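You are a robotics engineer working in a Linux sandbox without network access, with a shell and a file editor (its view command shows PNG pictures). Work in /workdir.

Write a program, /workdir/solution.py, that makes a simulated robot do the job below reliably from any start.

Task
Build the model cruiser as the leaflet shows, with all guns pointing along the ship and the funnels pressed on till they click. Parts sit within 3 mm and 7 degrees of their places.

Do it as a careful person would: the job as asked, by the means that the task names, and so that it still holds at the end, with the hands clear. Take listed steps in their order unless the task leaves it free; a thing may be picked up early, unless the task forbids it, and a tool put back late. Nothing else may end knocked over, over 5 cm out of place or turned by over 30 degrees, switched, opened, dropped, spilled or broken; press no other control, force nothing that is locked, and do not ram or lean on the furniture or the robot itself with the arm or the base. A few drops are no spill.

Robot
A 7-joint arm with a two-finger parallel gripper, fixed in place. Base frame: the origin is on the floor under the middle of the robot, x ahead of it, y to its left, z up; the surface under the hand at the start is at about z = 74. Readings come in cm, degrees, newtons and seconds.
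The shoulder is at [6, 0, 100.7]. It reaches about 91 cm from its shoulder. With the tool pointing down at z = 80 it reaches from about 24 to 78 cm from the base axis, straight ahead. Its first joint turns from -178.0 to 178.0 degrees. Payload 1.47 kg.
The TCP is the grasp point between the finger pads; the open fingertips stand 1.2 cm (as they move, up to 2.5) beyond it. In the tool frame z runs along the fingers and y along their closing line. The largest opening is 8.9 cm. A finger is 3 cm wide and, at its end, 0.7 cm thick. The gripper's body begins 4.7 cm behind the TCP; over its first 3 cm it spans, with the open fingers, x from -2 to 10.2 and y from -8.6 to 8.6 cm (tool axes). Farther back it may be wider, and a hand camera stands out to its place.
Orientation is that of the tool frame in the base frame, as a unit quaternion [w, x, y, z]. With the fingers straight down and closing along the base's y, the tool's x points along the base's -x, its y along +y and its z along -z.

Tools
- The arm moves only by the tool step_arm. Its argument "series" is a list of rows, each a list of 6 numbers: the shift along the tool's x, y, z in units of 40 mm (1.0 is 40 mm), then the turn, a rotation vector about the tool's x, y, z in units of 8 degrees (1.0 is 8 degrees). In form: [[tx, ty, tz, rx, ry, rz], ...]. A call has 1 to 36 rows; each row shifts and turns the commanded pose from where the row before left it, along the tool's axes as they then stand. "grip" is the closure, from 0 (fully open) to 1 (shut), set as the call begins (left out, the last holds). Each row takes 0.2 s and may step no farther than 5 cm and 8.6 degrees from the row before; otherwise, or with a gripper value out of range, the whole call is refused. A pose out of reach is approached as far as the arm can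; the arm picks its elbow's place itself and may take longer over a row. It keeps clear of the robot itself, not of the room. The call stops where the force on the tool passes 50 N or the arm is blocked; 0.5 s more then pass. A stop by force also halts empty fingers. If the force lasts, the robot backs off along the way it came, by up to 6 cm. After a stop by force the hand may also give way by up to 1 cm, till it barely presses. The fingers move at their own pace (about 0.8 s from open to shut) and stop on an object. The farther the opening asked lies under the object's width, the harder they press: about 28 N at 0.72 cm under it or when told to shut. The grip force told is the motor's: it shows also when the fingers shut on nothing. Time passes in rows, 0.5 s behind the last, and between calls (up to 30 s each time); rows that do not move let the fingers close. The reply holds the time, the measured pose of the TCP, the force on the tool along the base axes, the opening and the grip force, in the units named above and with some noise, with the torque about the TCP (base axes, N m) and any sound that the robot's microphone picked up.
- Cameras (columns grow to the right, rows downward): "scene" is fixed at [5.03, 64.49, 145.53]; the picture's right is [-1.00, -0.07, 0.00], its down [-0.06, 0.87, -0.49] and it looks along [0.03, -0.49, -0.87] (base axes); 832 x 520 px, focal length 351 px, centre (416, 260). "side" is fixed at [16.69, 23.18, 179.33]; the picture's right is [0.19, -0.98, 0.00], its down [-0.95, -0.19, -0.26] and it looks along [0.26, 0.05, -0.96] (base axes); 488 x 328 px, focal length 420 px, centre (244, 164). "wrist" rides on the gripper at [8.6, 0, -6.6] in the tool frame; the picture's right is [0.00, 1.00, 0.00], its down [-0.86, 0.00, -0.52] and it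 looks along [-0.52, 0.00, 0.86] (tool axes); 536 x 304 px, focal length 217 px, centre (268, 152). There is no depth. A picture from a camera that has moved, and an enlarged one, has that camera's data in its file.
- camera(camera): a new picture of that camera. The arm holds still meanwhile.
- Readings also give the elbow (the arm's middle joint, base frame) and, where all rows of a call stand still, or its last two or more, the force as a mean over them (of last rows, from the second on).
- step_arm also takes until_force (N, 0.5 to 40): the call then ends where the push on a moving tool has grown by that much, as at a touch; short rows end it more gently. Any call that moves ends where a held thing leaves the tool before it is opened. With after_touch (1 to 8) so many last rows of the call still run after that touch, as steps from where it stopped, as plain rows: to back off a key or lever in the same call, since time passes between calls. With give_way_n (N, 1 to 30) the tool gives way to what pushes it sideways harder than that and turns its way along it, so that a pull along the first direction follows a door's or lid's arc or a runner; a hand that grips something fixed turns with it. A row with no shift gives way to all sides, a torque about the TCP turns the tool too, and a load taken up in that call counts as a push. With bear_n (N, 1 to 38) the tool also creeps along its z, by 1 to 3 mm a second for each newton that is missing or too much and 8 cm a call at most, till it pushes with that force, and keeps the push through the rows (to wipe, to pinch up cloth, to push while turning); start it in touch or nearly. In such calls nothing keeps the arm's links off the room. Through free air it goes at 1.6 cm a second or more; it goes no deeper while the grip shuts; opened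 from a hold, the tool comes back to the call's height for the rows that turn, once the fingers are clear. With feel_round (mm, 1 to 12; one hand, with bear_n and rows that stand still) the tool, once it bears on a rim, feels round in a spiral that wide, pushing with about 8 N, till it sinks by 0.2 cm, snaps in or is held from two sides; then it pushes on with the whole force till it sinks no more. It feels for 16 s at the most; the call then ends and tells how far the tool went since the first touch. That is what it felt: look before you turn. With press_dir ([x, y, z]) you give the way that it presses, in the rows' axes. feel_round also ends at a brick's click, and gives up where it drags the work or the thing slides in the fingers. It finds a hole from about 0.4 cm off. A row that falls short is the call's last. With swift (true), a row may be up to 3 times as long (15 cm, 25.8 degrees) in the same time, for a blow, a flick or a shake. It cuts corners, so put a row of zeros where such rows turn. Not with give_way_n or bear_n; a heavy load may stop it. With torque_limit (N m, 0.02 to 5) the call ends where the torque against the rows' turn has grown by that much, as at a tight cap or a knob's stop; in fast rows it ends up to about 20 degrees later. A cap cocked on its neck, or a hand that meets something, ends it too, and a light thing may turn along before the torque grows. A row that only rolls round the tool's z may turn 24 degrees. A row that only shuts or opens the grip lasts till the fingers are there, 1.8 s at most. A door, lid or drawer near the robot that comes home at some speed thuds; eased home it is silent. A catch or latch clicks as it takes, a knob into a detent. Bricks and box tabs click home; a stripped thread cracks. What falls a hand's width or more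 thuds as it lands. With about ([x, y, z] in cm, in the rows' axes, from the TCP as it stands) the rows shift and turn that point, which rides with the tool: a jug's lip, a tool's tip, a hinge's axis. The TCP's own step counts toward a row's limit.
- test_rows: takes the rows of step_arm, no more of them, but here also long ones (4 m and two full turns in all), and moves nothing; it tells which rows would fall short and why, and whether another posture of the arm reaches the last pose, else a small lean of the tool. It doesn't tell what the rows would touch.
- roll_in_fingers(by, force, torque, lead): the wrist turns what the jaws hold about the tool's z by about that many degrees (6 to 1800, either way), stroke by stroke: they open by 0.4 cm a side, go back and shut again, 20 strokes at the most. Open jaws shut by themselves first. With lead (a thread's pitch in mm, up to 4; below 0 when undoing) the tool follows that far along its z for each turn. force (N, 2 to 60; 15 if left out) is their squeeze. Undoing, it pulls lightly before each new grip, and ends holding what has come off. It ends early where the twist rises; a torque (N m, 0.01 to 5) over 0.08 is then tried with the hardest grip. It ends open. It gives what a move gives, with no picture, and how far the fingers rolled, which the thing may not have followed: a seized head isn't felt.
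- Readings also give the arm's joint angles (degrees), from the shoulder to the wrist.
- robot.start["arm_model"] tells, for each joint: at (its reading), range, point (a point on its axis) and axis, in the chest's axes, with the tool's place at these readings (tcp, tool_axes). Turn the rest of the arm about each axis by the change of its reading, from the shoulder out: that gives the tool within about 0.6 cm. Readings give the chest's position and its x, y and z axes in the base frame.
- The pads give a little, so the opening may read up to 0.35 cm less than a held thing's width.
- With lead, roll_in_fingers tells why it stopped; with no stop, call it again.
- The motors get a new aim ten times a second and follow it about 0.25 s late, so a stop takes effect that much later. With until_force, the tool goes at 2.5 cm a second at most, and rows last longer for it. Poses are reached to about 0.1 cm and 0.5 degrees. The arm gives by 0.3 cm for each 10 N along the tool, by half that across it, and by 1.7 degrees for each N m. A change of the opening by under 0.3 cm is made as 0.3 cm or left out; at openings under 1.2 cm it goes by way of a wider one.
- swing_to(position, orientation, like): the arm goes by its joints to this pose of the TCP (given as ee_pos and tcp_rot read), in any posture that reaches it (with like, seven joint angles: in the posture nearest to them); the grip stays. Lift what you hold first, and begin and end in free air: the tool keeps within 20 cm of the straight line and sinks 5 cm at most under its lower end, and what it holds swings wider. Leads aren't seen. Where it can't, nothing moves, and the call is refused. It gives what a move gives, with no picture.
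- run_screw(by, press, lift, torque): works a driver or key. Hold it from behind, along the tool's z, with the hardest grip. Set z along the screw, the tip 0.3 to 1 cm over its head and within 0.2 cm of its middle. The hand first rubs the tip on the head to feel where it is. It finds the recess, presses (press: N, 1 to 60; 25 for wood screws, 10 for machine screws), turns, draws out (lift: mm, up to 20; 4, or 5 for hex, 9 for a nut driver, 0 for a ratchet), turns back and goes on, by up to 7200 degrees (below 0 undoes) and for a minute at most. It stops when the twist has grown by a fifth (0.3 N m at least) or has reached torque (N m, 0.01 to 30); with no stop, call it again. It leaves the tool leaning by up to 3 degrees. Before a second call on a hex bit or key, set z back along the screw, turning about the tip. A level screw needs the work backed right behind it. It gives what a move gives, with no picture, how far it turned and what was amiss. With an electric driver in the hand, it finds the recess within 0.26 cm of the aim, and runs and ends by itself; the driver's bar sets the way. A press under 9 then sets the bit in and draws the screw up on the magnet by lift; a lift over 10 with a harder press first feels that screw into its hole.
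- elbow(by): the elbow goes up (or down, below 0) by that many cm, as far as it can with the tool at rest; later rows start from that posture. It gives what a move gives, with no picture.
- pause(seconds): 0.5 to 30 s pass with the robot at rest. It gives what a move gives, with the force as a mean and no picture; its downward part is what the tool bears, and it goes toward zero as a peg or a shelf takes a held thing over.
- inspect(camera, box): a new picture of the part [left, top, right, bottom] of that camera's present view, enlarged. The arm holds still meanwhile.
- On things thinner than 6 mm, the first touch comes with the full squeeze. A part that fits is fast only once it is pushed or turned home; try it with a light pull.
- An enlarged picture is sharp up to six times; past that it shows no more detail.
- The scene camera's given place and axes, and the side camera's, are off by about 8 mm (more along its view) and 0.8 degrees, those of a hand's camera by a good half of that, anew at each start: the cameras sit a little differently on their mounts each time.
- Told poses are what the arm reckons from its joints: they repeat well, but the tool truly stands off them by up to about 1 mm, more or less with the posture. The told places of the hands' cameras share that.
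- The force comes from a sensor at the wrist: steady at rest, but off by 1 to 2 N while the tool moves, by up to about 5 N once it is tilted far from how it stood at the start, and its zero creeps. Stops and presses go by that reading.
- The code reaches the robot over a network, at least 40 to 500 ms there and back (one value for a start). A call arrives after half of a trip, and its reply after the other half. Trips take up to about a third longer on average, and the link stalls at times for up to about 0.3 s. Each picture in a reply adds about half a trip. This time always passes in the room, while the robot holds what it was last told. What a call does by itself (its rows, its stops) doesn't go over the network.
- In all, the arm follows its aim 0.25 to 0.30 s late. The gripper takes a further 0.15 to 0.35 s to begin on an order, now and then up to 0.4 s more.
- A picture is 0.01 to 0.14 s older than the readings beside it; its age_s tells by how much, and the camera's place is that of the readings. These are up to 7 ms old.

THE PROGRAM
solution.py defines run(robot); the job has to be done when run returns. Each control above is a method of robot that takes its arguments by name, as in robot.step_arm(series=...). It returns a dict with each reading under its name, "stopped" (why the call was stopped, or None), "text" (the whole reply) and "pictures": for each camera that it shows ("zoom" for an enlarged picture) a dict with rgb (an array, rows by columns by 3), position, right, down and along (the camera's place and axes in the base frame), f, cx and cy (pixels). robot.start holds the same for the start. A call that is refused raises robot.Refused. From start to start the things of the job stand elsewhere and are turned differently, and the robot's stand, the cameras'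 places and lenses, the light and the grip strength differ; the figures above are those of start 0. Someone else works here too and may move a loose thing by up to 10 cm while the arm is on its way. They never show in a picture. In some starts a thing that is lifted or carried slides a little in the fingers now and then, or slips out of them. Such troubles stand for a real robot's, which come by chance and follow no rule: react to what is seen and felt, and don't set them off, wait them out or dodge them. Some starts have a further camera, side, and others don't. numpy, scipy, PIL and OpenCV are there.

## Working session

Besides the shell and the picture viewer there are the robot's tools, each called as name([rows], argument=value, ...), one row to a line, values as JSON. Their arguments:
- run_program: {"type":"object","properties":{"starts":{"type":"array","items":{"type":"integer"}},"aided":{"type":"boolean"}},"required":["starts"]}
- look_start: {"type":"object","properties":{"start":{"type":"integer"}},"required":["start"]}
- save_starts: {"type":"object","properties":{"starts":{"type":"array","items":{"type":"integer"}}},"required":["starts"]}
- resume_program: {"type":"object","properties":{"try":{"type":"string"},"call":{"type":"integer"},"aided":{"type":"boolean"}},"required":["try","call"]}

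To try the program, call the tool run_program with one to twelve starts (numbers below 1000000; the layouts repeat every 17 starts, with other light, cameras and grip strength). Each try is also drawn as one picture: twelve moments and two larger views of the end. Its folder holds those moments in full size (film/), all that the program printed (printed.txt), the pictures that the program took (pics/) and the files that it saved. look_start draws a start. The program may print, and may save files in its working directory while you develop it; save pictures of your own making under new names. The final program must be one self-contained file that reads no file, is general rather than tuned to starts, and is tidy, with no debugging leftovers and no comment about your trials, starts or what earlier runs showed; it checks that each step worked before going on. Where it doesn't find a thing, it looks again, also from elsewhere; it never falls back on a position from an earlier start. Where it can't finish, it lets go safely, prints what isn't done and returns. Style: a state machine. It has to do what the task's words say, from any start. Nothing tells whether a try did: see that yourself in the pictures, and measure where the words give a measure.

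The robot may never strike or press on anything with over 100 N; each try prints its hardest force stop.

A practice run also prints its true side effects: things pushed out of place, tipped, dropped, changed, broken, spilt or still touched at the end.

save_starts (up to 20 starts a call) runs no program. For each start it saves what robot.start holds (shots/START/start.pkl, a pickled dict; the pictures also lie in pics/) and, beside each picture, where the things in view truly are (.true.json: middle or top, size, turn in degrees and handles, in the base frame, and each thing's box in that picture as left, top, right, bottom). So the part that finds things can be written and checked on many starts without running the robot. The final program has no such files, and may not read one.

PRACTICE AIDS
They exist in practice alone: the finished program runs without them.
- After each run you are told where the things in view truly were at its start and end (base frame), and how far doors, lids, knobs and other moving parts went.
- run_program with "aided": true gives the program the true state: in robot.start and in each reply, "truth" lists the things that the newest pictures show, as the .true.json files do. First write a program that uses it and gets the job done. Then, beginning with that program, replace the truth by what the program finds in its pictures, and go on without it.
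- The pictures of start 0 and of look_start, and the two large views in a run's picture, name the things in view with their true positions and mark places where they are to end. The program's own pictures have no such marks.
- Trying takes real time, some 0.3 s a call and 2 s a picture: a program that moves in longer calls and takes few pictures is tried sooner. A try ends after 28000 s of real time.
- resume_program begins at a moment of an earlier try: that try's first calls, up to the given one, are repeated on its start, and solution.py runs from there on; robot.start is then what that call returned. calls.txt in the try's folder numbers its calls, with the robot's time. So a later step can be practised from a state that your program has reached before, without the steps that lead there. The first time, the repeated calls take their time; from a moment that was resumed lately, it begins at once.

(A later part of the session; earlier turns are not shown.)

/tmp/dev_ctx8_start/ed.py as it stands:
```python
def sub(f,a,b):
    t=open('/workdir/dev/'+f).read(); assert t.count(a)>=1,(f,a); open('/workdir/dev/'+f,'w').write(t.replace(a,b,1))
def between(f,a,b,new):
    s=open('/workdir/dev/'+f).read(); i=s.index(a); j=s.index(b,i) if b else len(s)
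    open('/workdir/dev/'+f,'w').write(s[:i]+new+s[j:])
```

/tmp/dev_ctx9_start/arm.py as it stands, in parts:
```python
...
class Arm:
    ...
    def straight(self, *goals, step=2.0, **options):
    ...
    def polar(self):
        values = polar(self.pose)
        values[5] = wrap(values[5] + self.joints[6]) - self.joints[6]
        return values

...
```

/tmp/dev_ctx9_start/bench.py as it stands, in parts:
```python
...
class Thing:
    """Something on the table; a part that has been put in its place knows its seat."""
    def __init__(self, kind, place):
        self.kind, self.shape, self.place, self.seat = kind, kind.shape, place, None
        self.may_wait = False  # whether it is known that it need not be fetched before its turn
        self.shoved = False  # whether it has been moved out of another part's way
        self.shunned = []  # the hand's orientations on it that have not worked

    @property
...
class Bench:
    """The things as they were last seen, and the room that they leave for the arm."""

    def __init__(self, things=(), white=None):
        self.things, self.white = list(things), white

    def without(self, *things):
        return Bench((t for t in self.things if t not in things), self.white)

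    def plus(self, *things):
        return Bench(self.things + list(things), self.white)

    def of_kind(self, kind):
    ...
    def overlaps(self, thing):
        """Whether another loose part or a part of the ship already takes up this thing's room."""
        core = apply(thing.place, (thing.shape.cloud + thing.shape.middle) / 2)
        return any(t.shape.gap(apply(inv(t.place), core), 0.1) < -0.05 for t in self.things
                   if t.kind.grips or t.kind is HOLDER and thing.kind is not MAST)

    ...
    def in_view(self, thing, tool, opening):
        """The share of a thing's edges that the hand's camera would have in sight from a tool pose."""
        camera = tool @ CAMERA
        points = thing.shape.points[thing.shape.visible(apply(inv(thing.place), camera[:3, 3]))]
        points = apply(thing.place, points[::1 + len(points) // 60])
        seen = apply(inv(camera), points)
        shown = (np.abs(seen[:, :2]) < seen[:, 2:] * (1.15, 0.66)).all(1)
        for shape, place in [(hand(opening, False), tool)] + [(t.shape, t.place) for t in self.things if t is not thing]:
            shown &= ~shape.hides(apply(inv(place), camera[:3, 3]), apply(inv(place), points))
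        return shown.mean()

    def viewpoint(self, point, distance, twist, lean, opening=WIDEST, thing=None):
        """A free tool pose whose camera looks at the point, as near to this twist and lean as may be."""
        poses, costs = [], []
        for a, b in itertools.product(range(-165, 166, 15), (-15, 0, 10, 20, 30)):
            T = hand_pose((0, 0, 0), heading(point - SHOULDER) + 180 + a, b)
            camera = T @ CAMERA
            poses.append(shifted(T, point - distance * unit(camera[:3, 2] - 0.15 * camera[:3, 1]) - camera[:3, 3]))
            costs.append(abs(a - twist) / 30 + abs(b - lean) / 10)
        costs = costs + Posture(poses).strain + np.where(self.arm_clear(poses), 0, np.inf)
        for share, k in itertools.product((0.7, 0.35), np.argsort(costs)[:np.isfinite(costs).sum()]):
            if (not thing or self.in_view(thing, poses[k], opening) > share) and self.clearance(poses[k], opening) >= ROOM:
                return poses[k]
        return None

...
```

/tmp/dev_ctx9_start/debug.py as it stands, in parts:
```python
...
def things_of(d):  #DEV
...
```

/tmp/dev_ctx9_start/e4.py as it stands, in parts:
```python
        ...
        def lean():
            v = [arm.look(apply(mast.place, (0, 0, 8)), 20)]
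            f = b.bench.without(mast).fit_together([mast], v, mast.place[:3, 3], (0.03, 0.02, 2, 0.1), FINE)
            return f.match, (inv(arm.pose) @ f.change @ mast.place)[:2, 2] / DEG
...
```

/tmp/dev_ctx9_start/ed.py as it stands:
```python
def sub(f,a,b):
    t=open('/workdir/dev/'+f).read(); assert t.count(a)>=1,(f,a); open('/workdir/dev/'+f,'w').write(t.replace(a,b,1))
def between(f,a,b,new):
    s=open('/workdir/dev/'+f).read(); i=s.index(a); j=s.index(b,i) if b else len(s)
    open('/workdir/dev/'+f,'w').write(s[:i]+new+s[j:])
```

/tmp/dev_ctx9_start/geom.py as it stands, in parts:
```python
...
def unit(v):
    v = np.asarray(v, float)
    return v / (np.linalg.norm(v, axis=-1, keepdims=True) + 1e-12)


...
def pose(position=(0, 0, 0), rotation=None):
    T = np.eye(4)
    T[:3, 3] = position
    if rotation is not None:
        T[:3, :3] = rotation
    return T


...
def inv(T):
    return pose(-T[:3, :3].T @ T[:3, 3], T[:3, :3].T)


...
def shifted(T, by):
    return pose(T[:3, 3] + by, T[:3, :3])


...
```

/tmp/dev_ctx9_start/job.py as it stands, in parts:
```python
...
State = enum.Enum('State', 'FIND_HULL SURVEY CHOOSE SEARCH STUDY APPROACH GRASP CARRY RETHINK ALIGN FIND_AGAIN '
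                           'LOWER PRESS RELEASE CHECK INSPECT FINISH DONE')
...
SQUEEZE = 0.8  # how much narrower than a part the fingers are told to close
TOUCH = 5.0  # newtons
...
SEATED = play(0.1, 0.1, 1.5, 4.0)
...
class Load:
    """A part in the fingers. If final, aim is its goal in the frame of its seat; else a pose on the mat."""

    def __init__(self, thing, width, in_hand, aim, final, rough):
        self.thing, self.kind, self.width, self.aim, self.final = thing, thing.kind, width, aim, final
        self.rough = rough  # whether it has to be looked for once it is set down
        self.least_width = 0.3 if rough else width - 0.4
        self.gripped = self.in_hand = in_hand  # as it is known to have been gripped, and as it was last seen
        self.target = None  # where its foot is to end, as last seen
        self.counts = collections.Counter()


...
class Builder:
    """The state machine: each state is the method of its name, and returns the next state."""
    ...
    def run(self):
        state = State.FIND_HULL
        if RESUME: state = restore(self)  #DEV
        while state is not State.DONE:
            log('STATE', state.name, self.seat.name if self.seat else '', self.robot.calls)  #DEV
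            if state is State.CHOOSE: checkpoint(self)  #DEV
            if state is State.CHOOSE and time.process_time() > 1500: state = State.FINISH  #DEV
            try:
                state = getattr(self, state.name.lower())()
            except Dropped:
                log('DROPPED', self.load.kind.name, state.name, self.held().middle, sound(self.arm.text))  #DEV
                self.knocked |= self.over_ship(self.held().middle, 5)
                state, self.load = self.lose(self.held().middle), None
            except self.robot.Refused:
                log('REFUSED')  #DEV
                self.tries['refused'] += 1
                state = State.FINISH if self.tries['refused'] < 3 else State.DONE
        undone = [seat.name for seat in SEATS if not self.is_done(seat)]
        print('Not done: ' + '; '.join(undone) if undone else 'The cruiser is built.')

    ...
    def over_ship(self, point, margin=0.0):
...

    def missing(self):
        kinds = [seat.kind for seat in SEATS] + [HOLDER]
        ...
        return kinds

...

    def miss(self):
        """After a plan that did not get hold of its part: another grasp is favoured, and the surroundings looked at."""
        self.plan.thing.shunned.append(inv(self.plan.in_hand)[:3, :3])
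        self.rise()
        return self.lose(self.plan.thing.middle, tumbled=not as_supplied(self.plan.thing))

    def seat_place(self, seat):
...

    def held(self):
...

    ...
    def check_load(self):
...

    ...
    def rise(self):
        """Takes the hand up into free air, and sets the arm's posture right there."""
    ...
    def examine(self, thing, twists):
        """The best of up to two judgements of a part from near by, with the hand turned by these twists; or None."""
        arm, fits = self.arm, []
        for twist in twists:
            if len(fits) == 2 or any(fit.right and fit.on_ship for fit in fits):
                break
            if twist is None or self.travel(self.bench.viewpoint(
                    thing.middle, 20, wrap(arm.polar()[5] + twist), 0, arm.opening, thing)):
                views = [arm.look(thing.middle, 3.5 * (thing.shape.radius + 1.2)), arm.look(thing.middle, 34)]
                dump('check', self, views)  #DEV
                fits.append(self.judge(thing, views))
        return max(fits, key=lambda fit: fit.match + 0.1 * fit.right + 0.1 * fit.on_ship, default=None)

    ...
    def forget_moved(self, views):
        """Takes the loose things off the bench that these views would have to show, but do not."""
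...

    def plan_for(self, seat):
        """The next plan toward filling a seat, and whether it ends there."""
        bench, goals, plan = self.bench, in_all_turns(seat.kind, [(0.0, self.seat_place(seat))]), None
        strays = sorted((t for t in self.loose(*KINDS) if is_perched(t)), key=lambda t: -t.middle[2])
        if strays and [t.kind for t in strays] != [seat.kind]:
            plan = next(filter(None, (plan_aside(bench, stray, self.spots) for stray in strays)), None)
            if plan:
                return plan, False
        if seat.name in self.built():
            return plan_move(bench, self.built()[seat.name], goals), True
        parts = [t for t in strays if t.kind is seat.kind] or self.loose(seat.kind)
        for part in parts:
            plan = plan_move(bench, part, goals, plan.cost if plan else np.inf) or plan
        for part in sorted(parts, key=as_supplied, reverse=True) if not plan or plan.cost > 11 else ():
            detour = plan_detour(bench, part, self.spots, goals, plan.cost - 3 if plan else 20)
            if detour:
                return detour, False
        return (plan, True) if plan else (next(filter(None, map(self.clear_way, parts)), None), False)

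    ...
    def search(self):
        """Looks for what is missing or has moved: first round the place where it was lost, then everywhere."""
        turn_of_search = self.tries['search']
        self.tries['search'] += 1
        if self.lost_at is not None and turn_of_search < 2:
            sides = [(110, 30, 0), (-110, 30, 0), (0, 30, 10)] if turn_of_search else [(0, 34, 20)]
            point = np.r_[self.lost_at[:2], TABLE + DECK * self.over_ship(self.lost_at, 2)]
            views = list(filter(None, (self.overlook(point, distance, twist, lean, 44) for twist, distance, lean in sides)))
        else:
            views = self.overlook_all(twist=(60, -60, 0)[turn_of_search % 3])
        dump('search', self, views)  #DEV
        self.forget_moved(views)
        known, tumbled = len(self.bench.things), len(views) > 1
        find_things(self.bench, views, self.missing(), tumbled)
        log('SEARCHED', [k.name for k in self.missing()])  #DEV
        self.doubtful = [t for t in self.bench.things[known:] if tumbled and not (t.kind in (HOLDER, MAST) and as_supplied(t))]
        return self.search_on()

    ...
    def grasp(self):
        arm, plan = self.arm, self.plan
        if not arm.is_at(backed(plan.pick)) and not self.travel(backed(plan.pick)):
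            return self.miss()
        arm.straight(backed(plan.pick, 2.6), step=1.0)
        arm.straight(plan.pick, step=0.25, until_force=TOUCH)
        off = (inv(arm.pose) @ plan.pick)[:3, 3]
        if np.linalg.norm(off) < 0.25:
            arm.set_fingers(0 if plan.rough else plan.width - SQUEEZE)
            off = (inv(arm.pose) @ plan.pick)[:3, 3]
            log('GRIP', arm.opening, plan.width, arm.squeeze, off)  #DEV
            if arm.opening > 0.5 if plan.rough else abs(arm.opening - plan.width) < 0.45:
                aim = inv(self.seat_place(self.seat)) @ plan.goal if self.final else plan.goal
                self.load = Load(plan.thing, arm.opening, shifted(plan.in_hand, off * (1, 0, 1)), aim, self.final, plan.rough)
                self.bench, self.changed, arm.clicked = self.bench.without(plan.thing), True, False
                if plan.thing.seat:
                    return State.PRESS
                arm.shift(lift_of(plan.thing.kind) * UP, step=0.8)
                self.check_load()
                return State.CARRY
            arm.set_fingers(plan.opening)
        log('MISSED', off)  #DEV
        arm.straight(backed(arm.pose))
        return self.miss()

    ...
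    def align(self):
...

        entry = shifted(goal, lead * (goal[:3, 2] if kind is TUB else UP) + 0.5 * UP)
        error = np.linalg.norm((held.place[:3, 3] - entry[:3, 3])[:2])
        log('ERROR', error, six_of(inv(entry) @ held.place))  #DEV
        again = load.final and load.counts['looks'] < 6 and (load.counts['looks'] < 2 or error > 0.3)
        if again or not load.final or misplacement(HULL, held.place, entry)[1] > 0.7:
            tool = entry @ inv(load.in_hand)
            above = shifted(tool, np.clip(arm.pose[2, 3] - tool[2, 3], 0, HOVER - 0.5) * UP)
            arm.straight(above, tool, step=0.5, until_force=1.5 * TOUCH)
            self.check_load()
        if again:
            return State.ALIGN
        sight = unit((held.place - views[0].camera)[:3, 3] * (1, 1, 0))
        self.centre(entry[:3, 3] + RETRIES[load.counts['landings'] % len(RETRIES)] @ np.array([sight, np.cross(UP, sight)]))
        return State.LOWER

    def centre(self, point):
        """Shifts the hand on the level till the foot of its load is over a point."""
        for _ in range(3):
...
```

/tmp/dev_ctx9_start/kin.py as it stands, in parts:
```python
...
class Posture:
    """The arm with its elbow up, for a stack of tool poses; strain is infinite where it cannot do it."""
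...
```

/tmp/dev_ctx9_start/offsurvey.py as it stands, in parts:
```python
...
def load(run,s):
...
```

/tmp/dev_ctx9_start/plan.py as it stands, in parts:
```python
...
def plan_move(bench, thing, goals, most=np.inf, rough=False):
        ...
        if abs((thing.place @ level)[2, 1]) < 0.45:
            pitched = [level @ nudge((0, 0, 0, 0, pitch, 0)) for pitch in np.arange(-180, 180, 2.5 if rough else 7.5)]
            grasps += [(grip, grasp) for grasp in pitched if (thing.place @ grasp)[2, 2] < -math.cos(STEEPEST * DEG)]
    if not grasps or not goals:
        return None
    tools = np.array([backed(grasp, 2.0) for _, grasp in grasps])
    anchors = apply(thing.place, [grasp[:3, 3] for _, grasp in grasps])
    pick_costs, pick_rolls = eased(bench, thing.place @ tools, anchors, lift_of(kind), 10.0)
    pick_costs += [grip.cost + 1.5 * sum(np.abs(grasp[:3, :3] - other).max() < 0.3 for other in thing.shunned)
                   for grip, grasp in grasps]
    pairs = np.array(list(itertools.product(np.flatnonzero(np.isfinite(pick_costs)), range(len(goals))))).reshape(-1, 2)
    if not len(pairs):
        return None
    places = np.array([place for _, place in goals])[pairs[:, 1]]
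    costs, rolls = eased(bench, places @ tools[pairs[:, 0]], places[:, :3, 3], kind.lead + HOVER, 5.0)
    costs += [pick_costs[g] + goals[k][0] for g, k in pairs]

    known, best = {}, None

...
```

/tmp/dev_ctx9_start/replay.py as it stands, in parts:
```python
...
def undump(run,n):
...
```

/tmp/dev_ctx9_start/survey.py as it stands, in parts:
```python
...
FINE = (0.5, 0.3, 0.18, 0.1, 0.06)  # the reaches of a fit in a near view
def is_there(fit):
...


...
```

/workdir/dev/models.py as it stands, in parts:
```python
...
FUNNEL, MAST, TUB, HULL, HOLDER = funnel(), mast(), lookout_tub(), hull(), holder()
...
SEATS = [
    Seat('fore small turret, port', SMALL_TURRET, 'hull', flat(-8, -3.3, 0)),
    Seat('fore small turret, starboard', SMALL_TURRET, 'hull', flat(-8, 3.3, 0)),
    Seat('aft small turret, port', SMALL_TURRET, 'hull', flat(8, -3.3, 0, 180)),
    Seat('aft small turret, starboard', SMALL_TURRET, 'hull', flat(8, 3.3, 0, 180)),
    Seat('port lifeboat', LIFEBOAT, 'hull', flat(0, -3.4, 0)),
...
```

```bash
cd /workdir && cat > /tmp/e.py <<'E'
exec(open('dev/ed.py').read())
# masts seen end-on
sub('bench.py','''        """The share of a thing's edges that the hand's camera would have in sight from a tool pose."""''',
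 '''        """The share of a thing's edges that the hand's camera would have in sight; a mast shows little from its end."""''')
sub('bench.py',"""        return shown.mean()
""","""        aslant = np.linalg.norm(np.cross(thing.place[:3, 2], unit(thing.middle - camera[:3, 3])))
        return shown.mean() * (min(aslant / 0.4, 1) if thing.kind is MAST else 1)
""")
sub('job.py','''        """The best of up to two judgements of a part from near by, with the hand turned by these twists; or None."""
        arm, fits = self.arm, []
        for twist in twists:
            if len(fits) == 2 or any(fit.right and fit.on_ship for fit in fits):
                break
''','''        """The best judgement of a part from near by, with the hand as it is or turned by these twists; or None."""
        arm, fits = self.arm, []
        for twist in twists:
            if any(fit.right and fit.on_ship for fit in fits) or sum(fit.match > 0.7 for fit in fits) == 2:
                break
''')
# shunned grasps belong to the bench
sub('bench.py',"""        self.shunned = []  # the hand's orientations on it that have not worked
""","")
sub('bench.py',"""    def __init__(self, things=(), white=None):
        self.things, self.white = list(things), white

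    def without(self, *things):
        return Bench((t for t in self.things if t not in things), self.white)

    def plus(self, *things):
        return Bench(self.things + list(things), self.white)
""","""    def __init__(self, things=(), white=None, shunned=()):
        self.things, self.white = list(things), white
        self.shunned = shunned  # (kind, the hand's orientation on it) of the grasps that have not worked

    def without(self, *things):
        return Bench((t for t in self.things if t not in things), self.white, self.shunned)

    def plus(self, *things):
        return Bench(self.things + list(things), self.white, self.shunned)
""")
sub('plan.py',"""    pick_costs += [grip.cost + 1.5 * sum(np.abs(grasp[:3, :3] - other).max() < 0.3 for other in thing.shunned)
                   for grip, grasp in grasps]
""","""    shunned = [way for other, way in bench.shunned if other is kind]
    pick_costs += [grip.cost + 1.5 * sum(np.abs(grasp[:3, :3] - way).max() < 0.3 for way in shunned) for grip, grasp in grasps]
""")
sub('job.py','''    def miss(self):
        """After a plan that did not get hold of its part: another grasp is favoured, and the surroundings looked at."""
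        self.plan.thing.shunned.append(inv(self.plan.in_hand)[:3, :3])
        self.rise()
''','''    def shun_grasp(self):
        self.bench.shunned += ((self.plan.thing.kind, inv(self.plan.in_hand)[:3, :3]),)

    def miss(self):
        """After a plan that did not get hold of its part: another grasp is favoured, and the surroundings looked at."""
        self.shun_grasp()
        self.rise()
''')
sub('job.py',"""                self.knocked |= self.over_ship(self.held().middle, 5)
""","""                self.knocked |= self.over_ship(self.held().middle, 5)
                self.shun_grasp()
""")
# the least width of a held part
sub('job.py',"""    def __init__(self, thing, width, in_hand, aim, final, rough):
        self.thing, self.kind, self.width, self.aim, self.final = thing, thing.kind, width, aim, final
        self.rough = rough  # whether it has to be looked for once it is set down
        self.least_width = 0.3 if rough else width - 0.4
""","""    def __init__(self, plan, width, in_hand, aim, final):
        self.thing, self.kind, self.width, self.aim, self.final = plan.thing, plan.thing.kind, width, aim, final
        self.rough = plan.rough  # whether it has to be looked for once it is set down
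        self.least_width = 0.3 if plan.rough else max(width - 0.4, plan.width - SQUEEZE + 0.25)
""")
sub('job.py',"Load(plan.thing, arm.opening, shifted(plan.in_hand, off * (1, 0, 1)), aim, self.final, plan.rough)","Load(plan, arm.opening, shifted(plan.in_hand, off * (1, 0, 1)), aim, self.final)")
# parts that turn up in their seats
sub('job.py','''    def plan_for(self, seat):''','''    def find_seated(self, views):
        """Counts a missing part as in its seat where the views show it there; the ship is then due to be looked over."""
        for seat in SEATS:
            built = self.built()
            if self.tries[seat.name] and seat.name not in built and seat.base in built and seat.kind in self.missing():
                thing = Thing(seat.kind, self.seat_place(seat))
                fit = self.bench.fit(thing, views, SEATED, FINE[1:4])
                log('IN SEAT?', seat.name, fit.score, fit.match, fit.values)  #DEV
                if is_there(fit) and fit.match > 0.6 and not self.bench.overlaps(thing):
                    thing.seat, self.knocked = seat, True
                    self.bench.things.append(thing)

    def plan_for(self, seat):''')
sub('job.py',"""        self.forget_moved(views)
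        known,""","""        self.forget_moved(views)
        self.find_seated(views)
        known,""")
# something in the way
sub('job.py',"""            arm.straight(above, tool, step=0.5, until_force=1.5 * TOUCH)
            self.check_load()
        if again:
""","""            arm.straight(above, tool, step=0.5, until_force=1.5 * TOUCH)
            self.check_load()
            if load.final and (arm.stopped or np.linalg.norm(arm.force) > 1.2 * TOUCH):  # something is in the way
                log('IN THE WAY', arm.force)  #DEV
                self.tries[self.seat.name] += 3
                load.final, self.knocked = False, True
                self.rise()
                return State.RETHINK
        if again:
""")
E
python3 /tmp/e.py && dev/b && sed -i "s/'TROUBLE|DROPPED/'IN THE|IN SEAT|TROUBLE|DROPPED/" dev/tl && cat > /tmp/t1.py <<'E'
exec(open('/workdir/dev/replay.py').read())
def log(*a): print(*a)
for run,ns in (('032_start69',(76,77)),('032_start74',(28,33,41,46,47,55))):
  for n in ns:
    d=undump(run,n); 
    if d['name']!='search': print(n,d['name']); continue
    B=Builder.__new__(Builder); B.bench=d['bench']; B.tries=d['tries']; B.knocked=False
    print(run,n,[k.name for k in B.missing()]); B.find_seated(d['V']); print('  ->',B.knocked)
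d=undump('032_start69',74); b=d['bench']; t=[t for t in b.things if t.seat and t.kind is MAST][0]
print('in view',b.in_view(t,d['V'][0].tool,1.48))
for tw in (-120,60):
    T=b.viewpoint(t.middle,20,tw,0,1.48,t); print(tw,polar(T).round(),b.in_view(t,T,1.48))
E
python3 /tmp/t1.py
```

```text
2327 ../solution.py
032_start69 76 ['mast']
IN SEAT? fore mast 0.6719557002717472 0.7483537812252381 [ 0.043  0.267  0.017 -2.071  0.043 -0.21  -0.013]
  -> True
032_start69 77 ['mast']
IN SEAT? fore mast 0.495307389911189 0.5872742563844949 [ 0.128  0.224 -0.028 -0.626  1.657  0.114 -0.005]
  -> False
032_start74 28 ['deckhouse']
IN SEAT? deckhouse 0.8104722608305938 0.8303058489020533 [ 0.009  0.071  0.023  0.113 -0.123  0.017  0.003]
  -> True
032_start74 33 ['deckhouse']
IN SEAT? deckhouse 0.8104200081204678 0.8364375296507847 [-0.011 -0.004  0.041  0.243  0.067 -0.112  0.002]
  -> True
032_start74 41 ['deckhouse']
IN SEAT? deckhouse 0.7948472866472015 0.8213695017018804 [ 0.033  0.01   0.03   0.398 -0.169 -0.044 -0.   ]
  -> True
032_start74 46 []
  -> False
032_start74 47 ['deckhouse']
IN SEAT? deckhouse 0.8039785482948638 0.8330832448277585 [ 0.018  0.075  0.025  0.249 -0.011  0.016  0.   ]
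  -> True
032_start74 55 ['deckhouse']
IN SEAT? deckhouse 0.802151621461836 0.8289378435909329 [0.011 0.046 0.008 0.103 0.004 0.051 0.003]
  -> True
in view 0.13249503322158865Traceback (most recent call last):
  File "/tmp/t1.py", line 12, in <module>
    T=b.viewpoint(t.middle,20,tw,0,1.48,t); print(tw,polar(T).round(),b.in_view(t,T,1.48))
                                                     ~~~~~^^^
  File "kin", line 83, in polar
TypeError: 'NoneType' object is not subscriptable
```

```bash
cd /workdir && cat > /tmp/e.py <<'E'
exec(open('dev/ed.py').read())
sub('bench.py',"(-15, 0, 10, 20, 30)","(-30, -15, 0, 10, 20, 30)")
E
python3 /tmp/e.py && dev/b && python3 /tmp/t1.py | tail -3; cat > /tmp/t2.py <<'E'
exec(open('/workdir/dev/replay.py').read())
def log(*a): pass
# viewpoints of every seated part in the far layout
f=sorted(glob.glob('/workdir/runs/025_start1/c0*.pkl'))[-1]; d=pickle.load(open(f,'rb')); b=Bench(things_of(d),d['white'])
for t in b.things:
    if t.seat:
        out=[]
        for tw in (0,90,-90):
            T=b.viewpoint(t.middle,20,tw,0,3,t); out.append('None' if T is None else '%4.0f/%2.0f %.2f'%(polar(T)[5],Posture(T).lean[0],b.in_view(t,T,3)))
        print('%-30s'%t.seat.name,out)
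E
python3 /tmp/t2.py
```

```text
2327 ../solution.py
in view 0.13249503322158865
-120 [  65.   75.   98.   16.  -25. -148.] 0.8518518518518519
60 [ 69.  75.  98. -16. -25. 148.] 0.8333333333333334
fore small turret, port        ['  16/10 0.72', '  48/20 0.82', ' -48/20 0.72']
fore small turret, starboard   ['None', 'None', 'None']
aft small turret, port         ['  -0/10 1.00', ' 118/15 1.00', ' -62/10 1.00']
aft small turret, starboard    ['None', 'None', 'None']
port lifeboat                  ['  -0/10 1.00', '  47/10 1.00', ' -47/10 1.00']
starboard lifeboat             ['None', 'None', 'None']
fore twin turret               ['  -0/20 1.00', ' 148/30 1.00', ' -33/30 1.00']
aft twin turret                ['  -0/10 1.00', '  47/10 1.00', '-134/15 1.00']
deckhouse                      ['  -0/10 0.48', '  48/20 0.46', ' -48/20 0.50']
bridge                         ['  -0/20 0.76', '  32/20 0.76', ' -32/20 0.76']
wheelhouse                     ['  -0/20 1.00', '  32/20 1.00', ' -32/20 1.00']
fore funnel                    ['  -0/20 1.00', '  48/20 1.00', ' -48/20 1.00']
middle funnel                  ['  -0/10 1.00', '  48/20 1.00', ' -48/20 1.00']
aft funnel                     ['  -0/10 1.00', '  48/20 1.00', ' -48/20 1.00']
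fore mast                      [' 148/30 0.61', ' 148/30 0.61', '-148/30 0.63']
aft mast                       ['-134/15 0.56', ' 134/15 0.58', '-134/15 0.56']
fore lookout tub               ['  -0/20 0.92', ' 148/30 0.92', '-148/30 0.90']
aft lookout tub                ['  -0/10 0.94', '  48/20 0.92', ' -48/20 0.92']
```

run_program(starts=[86,91,85,89,76,78,79,80])

```text
start 86: the program ran to its end; ended at 1145 s after 546 calls; force stops 0; side effects: none; picture: runs/033_start86/film.png
truly, at the start (base frame, cm): cruiser hull middle [46.4, 63.5, 78.3], turned -48.0 degrees; small turret middle [25.5, 50.3, 74.7], turned 36.0 degrees; small turret middle [15.9, 52.3, 74.7], turned -85.0 degrees; small turret middle [70.4, 42.5, 74.7], turned 159.0 degrees; small turret middle [67.0, 29.5, 74.7], turned -130.0 degrees; twin turret middle [16.0, 68.4, 74.8], turned -43.0 degrees; lifeboat middle [30.0, 45.5, 74.7], turned -84.0 degrees; twin turret middle [53.3, 37.3, 74.8], turned 102.0 degrees; lifeboat middle [39.2, 41.4, 74.7], turned 128.0 degrees; deckhouse middle [42.1, 51.8, 75.4], turned -36.0 degrees; bridge middle [10.9, 64.6, 75.0], turned -79.0 degrees; wheelhouse middle [21.9, 53.8, 74.9], turned 21.0 degrees; mast middle [59.9, 31.2, 80.5], turned -45.0 degrees; lookout tub middle [18.3, 59.4, 74.6], turned 61.0 degrees; mast middle [63.3, 34.6, 80.5], turned -45.0 degrees; lookout tub middle [22.2, 63.3, 74.6], turned -99.0 degrees
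truly, at the end (base frame, cm): cruiser hull middle [46.4, 63.5, 78.3], turned -48.0 degrees; small turret middle [37.9, 68.0, 81.7], turned -47.0 degrees; small turret middle [42.8, 72.4, 81.7], turned -47.0 degrees; small turret middle [55.0, 59.0, 81.7], turned 132.0 degrees; small turret middle [50.1, 54.6, 81.7], turned 133.0 degrees; twin turret middle [33.5, 77.7, 82.2], turned -48.0 degrees; lifeboat middle [43.9, 61.2, 81.7], turned 132.0 degrees; twin turret middle [59.5, 49.3, 82.2], turned 133.0 degrees; lifeboat middle [49.0, 65.8, 81.7], turned -47.0 degrees; deckhouse middle [46.5, 63.5, 82.4], turned -48.0 degrees; bridge middle [40.6, 69.9, 84.2], turned -48.0 degrees; wheelhouse middle [40.7, 69.8, 85.7], turned 132.0 degrees; mast middle [37.6, 73.2, 87.1], turned 73.0 degrees; lookout tub middle [37.6, 73.2, 89.8], turned 103.0 degrees; mast middle [55.3, 53.9, 87.1], turned -108.0 degrees; lookout tub middle [55.3, 53.9, 89.8], turned 162.0 degrees
The cruiser is built.

start 91: the program ran to its end; ended at 1136 s after 590 calls; force stops 0; side effects: none; picture: runs/033_start91/film.png
truly, at the start (base frame, cm): cruiser hull middle [51.9, 52.7, 78.3], turned -47.0 degrees; small turret middle [25.2, 67.4, 74.7], turned -3.0 degrees; small turret middle [11.2, 57.9, 74.7], turned -48.0 degrees; small turret middle [60.3, 25.9, 74.7], turned 81.0 degrees; small turret middle [40.5, 26.3, 74.7], turned -93.0 degrees; twin turret middle [26.0, 53.5, 74.8], turned -134.0 degrees; lifeboat middle [18.9, 63.0, 74.7], turned 177.0 degrees; twin turret middle [49.2, 19.1, 74.8], turned -15.0 degrees; lifeboat middle [44.2, 30.8, 74.7], turned 108.0 degrees; deckhouse middle [43.7, 45.1, 75.4], turned -52.0 degrees; bridge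 middle [14.0, 49.4, 75.0], turned 162.0 degrees; wheelhouse middle [29.9, 33.8, 74.9], turned 37.0 degrees; mast middle [52.1, 28.4, 80.5], turned -46.0 degrees; lookout tub middle [34.5, 39.1, 74.6], turned -69.0 degrees; mast middle [55.5, 31.7, 80.5], turned -46.0 degrees; lookout tub middle [28.4, 63.0, 74.6], turned 73.0 degrees
truly, at the end (base frame, cm): cruiser hull middle [51.9, 52.7, 78.3], turned -47.0 degrees; small turret middle [48.1, 61.6, 81.7], turned -47.0 degrees; small turret middle [43.3, 57.0, 81.7], turned -46.0 degrees; small turret middle [55.7, 43.9, 81.7], turned 133.0 degrees; small turret middle [60.5, 48.4, 81.7], turned 134.0 degrees; twin turret middle [65.1, 38.7, 82.2], turned 133.0 degrees; lifeboat middle [49.4, 50.3, 81.7], turned -47.0 degrees; twin turret middle [38.6, 66.7, 82.2], turned -47.0 degrees; lifeboat middle [54.3, 55.1, 81.7], turned 134.0 degrees; deckhouse middle [51.9, 52.7, 82.4], turned -46.0 degrees; bridge middle [45.9, 59.0, 84.2], turned -46.0 degrees; wheelhouse middle [46.1, 58.9, 85.7], turned 134.0 degrees; mast middle [42.9, 62.2, 87.1], turned -91.0 degrees; lookout tub middle [43.0, 62.2, 89.8], turned 36.0 degrees; mast middle [60.9, 43.2, 87.1], turned -121.0 degrees; lookout tub middle [60.9, 43.3, 89.8], turned 156.0 degrees
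The cruiser is built.

start 85: the program ran to its end; ended at 1393 s after 567 calls; force stops 0; side effects: none; picture: runs/033_start85/film.png
truly, at the start (base frame, cm): cruiser hull middle [47.2, 46.6, 78.3], turned -45.0 degrees; small turret middle [23.2, 65.5, 74.7], turned -143.0 degrees; small turret middle [32.9, 24.4, 74.7], turned -87.0 degrees; small turret middle [73.5, 36.1, 74.7], turned -130.0 degrees; small turret middle [50.6, 5.7, 74.7], turned -49.0 degrees; twin turret middle [29.1, 52.1, 74.8], turned 128.0 degrees; lifeboat middle [15.1, 45.4, 74.7], turned 131.0 degrees; twin turret middle [63.3, 18.4, 74.8], turned 140.0 degrees; lifeboat middle [57.6, 6.8, 74.7], turned 34.0 degrees; deckhouse middle [37.4, 35.0, 75.4], turned -31.0 degrees; bridge middle [19.7, 61.0, 75.0], turned -136.0 degrees; wheelhouse middle [24.3, 35.0, 74.9], turned 135.0 degrees; mast middle [50.8, 20.2, 80.5], turned -44.0 degrees; lookout tub middle [66.3, 12.1, 74.6], turned 41.0 degrees; mast middle [54.2, 23.7, 80.5], turned -44.0 degrees; lookout tub middle [40.7, 64.9, 74.6], turned -130.0 degrees
truly, at the end (base frame, cm): cruiser hull middle [47.2, 46.6, 78.3], turned -45.0 degrees; small turret middle [29.6, 65.2, 74.7], turned -144.0 degrees; small turret middle [43.2, 55.4, 81.7], turned -46.0 degrees; small turret middle [51.3, 37.9, 81.7], turned 135.0 degrees; small turret middle [38.5, 50.8, 81.7], turned -45.0 degrees; twin turret middle [60.8, 33.0, 82.2], turned 135.0 degrees; lifeboat middle [49.6, 49.0, 81.7], turned 135.0 degrees; twin turret middle [33.7, 60.3, 82.2], turned -45.0 degrees; lifeboat middle [44.8, 44.3, 81.7], turned 135.0 degrees; deckhouse middle [47.2, 46.7, 82.4], turned -45.0 degrees; bridge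 middle [41.1, 52.9, 84.2], turned -45.0 degrees; wheelhouse middle [41.2, 52.8, 85.7], turned 135.0 degrees; mast middle [38.0, 56.0, 87.1], turned 45.0 degrees; lookout tub middle [38.0, 56.0, 89.8], turned 180.0 degrees; mast middle [56.4, 37.3, 87.1], turned 45.0 degrees; lookout tub middle [56.4, 37.4, 89.8], turned -16.0 degrees
Not done: aft small turret, starboard

start 89: the program ran to its end; ended at 1037 s after 529 calls; force stops 0; side effects: none; picture: runs/033_start89/film.png
truly, at the start (base frame, cm): cruiser hull middle [47.1, 52.6, 78.3], turned -45.0 degrees; small turret middle [8.1, 54.7, 74.7], turned 34.0 degrees; small turret middle [17.2, 48.7, 74.7], turned 104.0 degrees; small turret middle [61.7, 16.6, 74.7], turned -5.0 degrees; small turret middle [54.3, 7.8, 74.7], turned 37.0 degrees; twin turret middle [25.6, 59.1, 74.8], turned 138.0 degrees; lifeboat middle [21.7, 43.5, 74.7], turned -122.0 degrees; twin turret middle [33.9, 29.6, 74.8], turned 29.0 degrees; lifeboat middle [26.4, 31.0, 74.7], turned -136.0 degrees; deckhouse middle [39.5, 40.9, 75.4], turned -57.0 degrees; bridge middle [14.5, 57.6, 75.0], turned -142.0 degrees; wheelhouse middle [9.7, 45.4, 74.9], turned -137.0 degrees; mast middle [44.1, 22.0, 80.5], turned -67.0 degrees; lookout tub middle [48.6, 15.2, 74.6], turned 168.0 degrees; mast middle [48.5, 23.9, 80.5], turned -67.0 degrees; lookout tub middle [15.0, 44.0, 74.6], turned 131.0 degrees
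truly, at the end (base frame, cm): cruiser hull middle [47.1, 52.6, 78.3], turned -45.0 degrees; small turret middle [38.4, 56.8, 81.7], turned -45.0 degrees; small turret middle [43.1, 61.4, 81.7], turned -46.0 degrees; small turret middle [51.1, 43.8, 81.7], turned 135.0 degrees; small turret middle [55.8, 48.4, 81.7], turned 135.0 degrees; twin turret middle [33.6, 66.3, 82.2], turned -46.0 degrees; lifeboat middle [44.7, 50.2, 81.7], turned -45.0 degrees; twin turret middle [60.6, 38.8, 82.2], turned 134.0 degrees; lifeboat middle [49.5, 55.0, 81.7], turned 135.0 degrees; deckhouse middle [47.1, 52.6, 82.4], turned -46.0 degrees; bridge middle [40.9, 58.9, 84.2], turned -46.0 degrees; wheelhouse middle [41.1, 58.8, 85.7], turned 134.0 degrees; mast middle [56.2, 43.3, 87.1], turned -90.0 degrees; lookout tub middle [37.9, 62.0, 89.8], turned -29.0 degrees; mast middle [37.9, 61.9, 87.1], turned 60.0 degrees; lookout tub middle [56.2, 43.3, 89.8], turned 89.0 degrees
The cruiser is built.

start 76: the program ran to its end; ended at 996 s after 535 calls; force stops 0; side effects: none; picture: runs/033_start76/film.png
truly, at the start (base frame, cm): cruiser hull middle [55.8, 3.3, 78.3], turned -90.0 degrees; small turret middle [57.4, 32.6, 74.7], turned -79.0 degrees; small turret middle [28.3, 0.8, 74.7], turned -10.0 degrees; small turret middle [36.2, -11.4, 74.7], turned -175.0 degrees; small turret middle [65.9, -14.8, 74.7], turned 155.0 degrees; twin turret middle [66.1, 4.0, 74.8], turned -102.0 degrees; lifeboat middle [30.8, 31.1, 74.7], turned 51.0 degrees; twin turret middle [36.4, -4.8, 74.8], turned -24.0 degrees; lifeboat middle [38.4, -17.7, 74.7], turned -55.0 degrees; deckhouse middle [45.9, -2.8, 75.4], turned -93.0 degrees; bridge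 middle [41.3, 26.5, 75.0], turned 42.0 degrees; wheelhouse middle [29.4, 8.0, 74.9], turned -138.0 degrees; mast middle [37.5, -27.1, 80.5], turned -65.0 degrees; lookout tub middle [46.1, 16.1, 74.6], turned 105.0 degrees; mast middle [41.8, -25.0, 80.5], turned -65.0 degrees; lookout tub middle [33.8, 23.4, 74.6], turned -125.0 degrees
truly, at the end (base frame, cm): cruiser hull middle [55.8, 3.3, 78.3], turned -90.0 degrees; small turret middle [52.5, 12.3, 81.7], turned -90.0 degrees; small turret middle [59.1, -5.8, 81.7], turned 90.0 degrees; small turret middle [52.5, -5.8, 81.7], turned 90.0 degrees; small turret middle [59.1, 12.3, 81.7], turned -90.0 degrees; twin turret middle [55.8, -16.0, 82.2], turned 90.0 degrees; lifeboat middle [52.4, 3.3, 81.7], turned 90.0 degrees; twin turret middle [55.8, 22.6, 82.2], turned -90.0 degrees; lifeboat middle [59.2, 3.3, 81.7], turned -90.0 degrees; deckhouse middle [55.8, 3.3, 82.4], turned -90.0 degrees; bridge middle [55.8, 12.0, 84.2], turned -90.0 degrees; wheelhouse middle [55.8, 11.8, 85.7], turned 90.0 degrees; mast middle [55.8, 16.4, 87.1], turned 1.0 degrees; lookout tub middle [55.8, 16.4, 89.8], turned 15.0 degrees; mast middle [55.8, -9.9, 87.1], turned 46.0 degrees; lookout tub middle [55.8, -9.8, 89.8], turned 135.0 degrees
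The cruiser is built.

start 78: the program ran to its end; ended at 968 s after 522 calls; force stops 0; side effects: none; picture: runs/033_start78/film.png
truly, at the start (base frame, cm): cruiser hull middle [49.6, 50.6, 78.3], turned -46.0 degrees; small turret middle [30.3, 56.4, 74.7], turned 111.0 degrees; small turret middle [19.1, 50.2, 74.7], turned -27.0 degrees; small turret middle [81.3, 29.8, 74.7], turned 41.0 degrees; small turret middle [55.1, 16.2, 74.7], turned 74.0 degrees; twin turret middle [22.6, 42.1, 74.8], turned -46.0 degrees; lifeboat middle [44.0, 43.4, 74.7], turned -54.0 degrees; twin turret middle [58.1, 24.1, 74.8], turned 147.0 degrees; lifeboat middle [51.3, 21.7, 74.7], turned 46.0 degrees; deckhouse middle [42.9, 37.8, 75.4], turned -45.0 degrees; bridge middle [16.4, 58.6, 75.0], turned -69.0 degrees; wheelhouse middle [42.9, 29.3, 74.9], turned -154.0 degrees; mast middle [66.1, 16.3, 80.5], turned -22.0 degrees; lookout tub middle [49.0, 13.2, 74.6], turned 3.0 degrees; mast middle [67.9, 20.7, 80.5], turned -22.0 degrees; lookout tub middle [53.2, 60.7, 74.6], turned 127.0 degrees
truly, at the end (base frame, cm): cruiser hull middle [49.7, 50.6, 78.3], turned -46.0 degrees; small turret middle [53.6, 41.8, 81.7], turned 134.0 degrees; small turret middle [45.8, 59.4, 81.7], turned -46.0 degrees; small turret middle [58.3, 46.4, 81.7], turned 134.0 degrees; small turret middle [41.0, 54.8, 81.7], turned -46.0 degrees; twin turret middle [63.0, 36.8, 82.2], turned 134.0 degrees; lifeboat middle [52.1, 53.0, 81.7], turned -46.0 degrees; twin turret middle [36.3, 64.5, 82.2], turned -46.0 degrees; lifeboat middle [47.2, 48.2, 81.7], turned -46.0 degrees; deckhouse middle [49.7, 50.6, 82.4], turned -46.0 degrees; bridge middle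 [43.6, 56.9, 84.2], turned -46.0 degrees; wheelhouse middle [43.8, 56.9, 85.7], turned -46.0 degrees; mast middle [58.7, 41.2, 87.1], turned 88.0 degrees; lookout tub middle [58.7, 41.2, 89.8], turned -163.0 degrees; mast middle [40.6, 60.1, 87.1], turned -75.0 degrees; lookout tub middle [40.6, 60.1, 89.8], turned 117.0 degrees
The cruiser is built.

start 79: the program ran to its end; ended at 1232 s after 552 calls; force stops 0; side effects: none; picture: runs/033_start79/film.png
truly, at the start (base frame, cm): cruiser hull middle [47.8, 52.4, 78.3], turned -45.0 degrees; small turret middle [29.8, 36.3, 74.7], turned 53.0 degrees; small turret middle [26.0, 60.7, 74.7], turned -52.0 degrees; small turret middle [52.4, 9.8, 74.7], turned -126.0 degrees; small turret middle [54.2, 32.7, 74.7], turned -19.0 degrees; twin turret middle [37.3, 74.9, 74.8], turned -43.0 degrees; lifeboat middle [37.8, 32.4, 74.7], turned 22.0 degrees; twin turret middle [75.7, 31.7, 74.8], turned 47.0 degrees; lifeboat middle [19.6, 45.4, 74.7], turned -16.0 degrees; deckhouse middle [39.9, 42.1, 75.4], turned -54.0 degrees; bridge middle [17.4, 53.2, 75.0], turned -67.0 degrees; wheelhouse middle [29.2, 77.3, 74.9], turned 153.0 degrees; mast middle [53.9, 19.9, 80.5], turned -58.0 degrees; lookout tub middle [44.5, 21.2, 74.6], turned 143.0 degrees; mast middle [58.0, 22.5, 80.5], turned -58.0 degrees; lookout tub middle [21.2, 68.5, 74.6], turned 150.0 degrees
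truly, at the end (base frame, cm): cruiser hull middle [47.8, 52.4, 78.3], turned -45.0 degrees; small turret middle [43.7, 61.2, 81.7], turned -46.0 degrees; small turret middle [51.9, 43.6, 81.7], turned 135.0 degrees; small turret middle [39.0, 56.5, 81.7], turned -45.0 degrees; small turret middle [56.5, 48.3, 81.7], turned 135.0 degrees; twin turret middle [34.2, 66.0, 82.2], turned -45.0 degrees; lifeboat middle [50.2, 54.8, 81.7], turned 135.0 degrees; twin turret middle [61.4, 38.7, 82.2], turned 135.0 degrees; lifeboat middle [45.4, 49.9, 81.7], turned -45.0 degrees; deckhouse middle [47.8, 52.4, 82.4], turned -45.0 degrees; bridge middle [41.6, 58.6, 84.2], turned -45.0 degrees; wheelhouse middle [41.7, 58.5, 85.7], turned 135.0 degrees; mast middle [57.0, 43.1, 87.1], turned 90.0 degrees; lookout tub middle [57.1, 43.1, 89.8], turned 50.0 degrees; mast middle [38.5, 61.6, 87.1], turned -120.0 degrees; lookout tub middle [38.5, 61.7, 89.8], turned -166.0 degrees
The cruiser is built.

start 80: the program ran to its end; ended at 1067 s after 535 calls; force stops 0; side effects: none; picture: runs/033_start80/film.png
truly, at the start (base frame, cm): cruiser hull middle [54.8, 38.2, 78.3], turned -45.0 degrees; small turret middle [30.6, 50.8, 74.7], turned 133.0 degrees; small turret middle [29.2, 38.9, 74.7], turned 15.0 degrees; small turret middle [80.0, 18.9, 74.7], turned -152.0 degrees; small turret middle [54.5, 10.9, 74.7], turned 132.0 degrees; twin turret middle [46.8, 58.8, 74.8], turned -50.0 degrees; lifeboat middle [56.4, 17.8, 74.7], turned 99.0 degrees; twin turret middle [63.2, 14.4, 74.8], turned 52.0 degrees; lifeboat middle [60.9, -1.6, 74.7], turned 171.0 degrees; deckhouse middle [46.1, 32.1, 75.4], turned 131.0 degrees; bridge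 middle [20.6, 44.2, 75.0], turned -77.0 degrees; wheelhouse middle [44.5, 15.6, 74.9], turned 107.0 degrees; mast middle [65.4, 5.7, 80.5], turned -41.0 degrees; lookout tub middle [52.6, 5.2, 74.6], turned 63.0 degrees; mast middle [68.5, 9.3, 80.5], turned -41.0 degrees; lookout tub middle [18.3, 36.4, 74.6], turned -164.0 degrees
truly, at the end (base frame, cm): cruiser hull middle [54.8, 38.2, 78.3], turned -45.0 degrees; small turret middle [46.1, 42.3, 81.7], turned -45.0 degrees; small turret middle [58.9, 29.5, 81.7], turned 135.0 degrees; small turret middle [63.5, 34.2, 81.7], turned 135.0 degrees; small turret middle [50.8, 47.0, 81.7], turned -44.0 degrees; twin turret middle [68.5, 24.6, 82.2], turned 135.0 degrees; lifeboat middle [57.2, 40.6, 81.7], turned 135.0 degrees; twin turret middle [41.3, 51.8, 82.2], turned -45.0 degrees; lifeboat middle [52.4, 35.9, 81.7], turned 135.0 degrees; deckhouse middle [54.8, 38.3, 82.4], turned -45.0 degrees; bridge middle [48.7, 44.5, 84.2], turned -45.0 degrees; wheelhouse middle [48.7, 44.4, 85.7], turned 135.0 degrees; mast middle [64.1, 29.0, 87.1], turned -90.0 degrees; lookout tub middle [45.5, 47.5, 89.8], turned 22.0 degrees; mast middle [45.6, 47.5, 87.1], turned -134.0 degrees; lookout tub middle [64.1, 28.9, 89.8], turned -91.0 degrees
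The cruiser is built.
```

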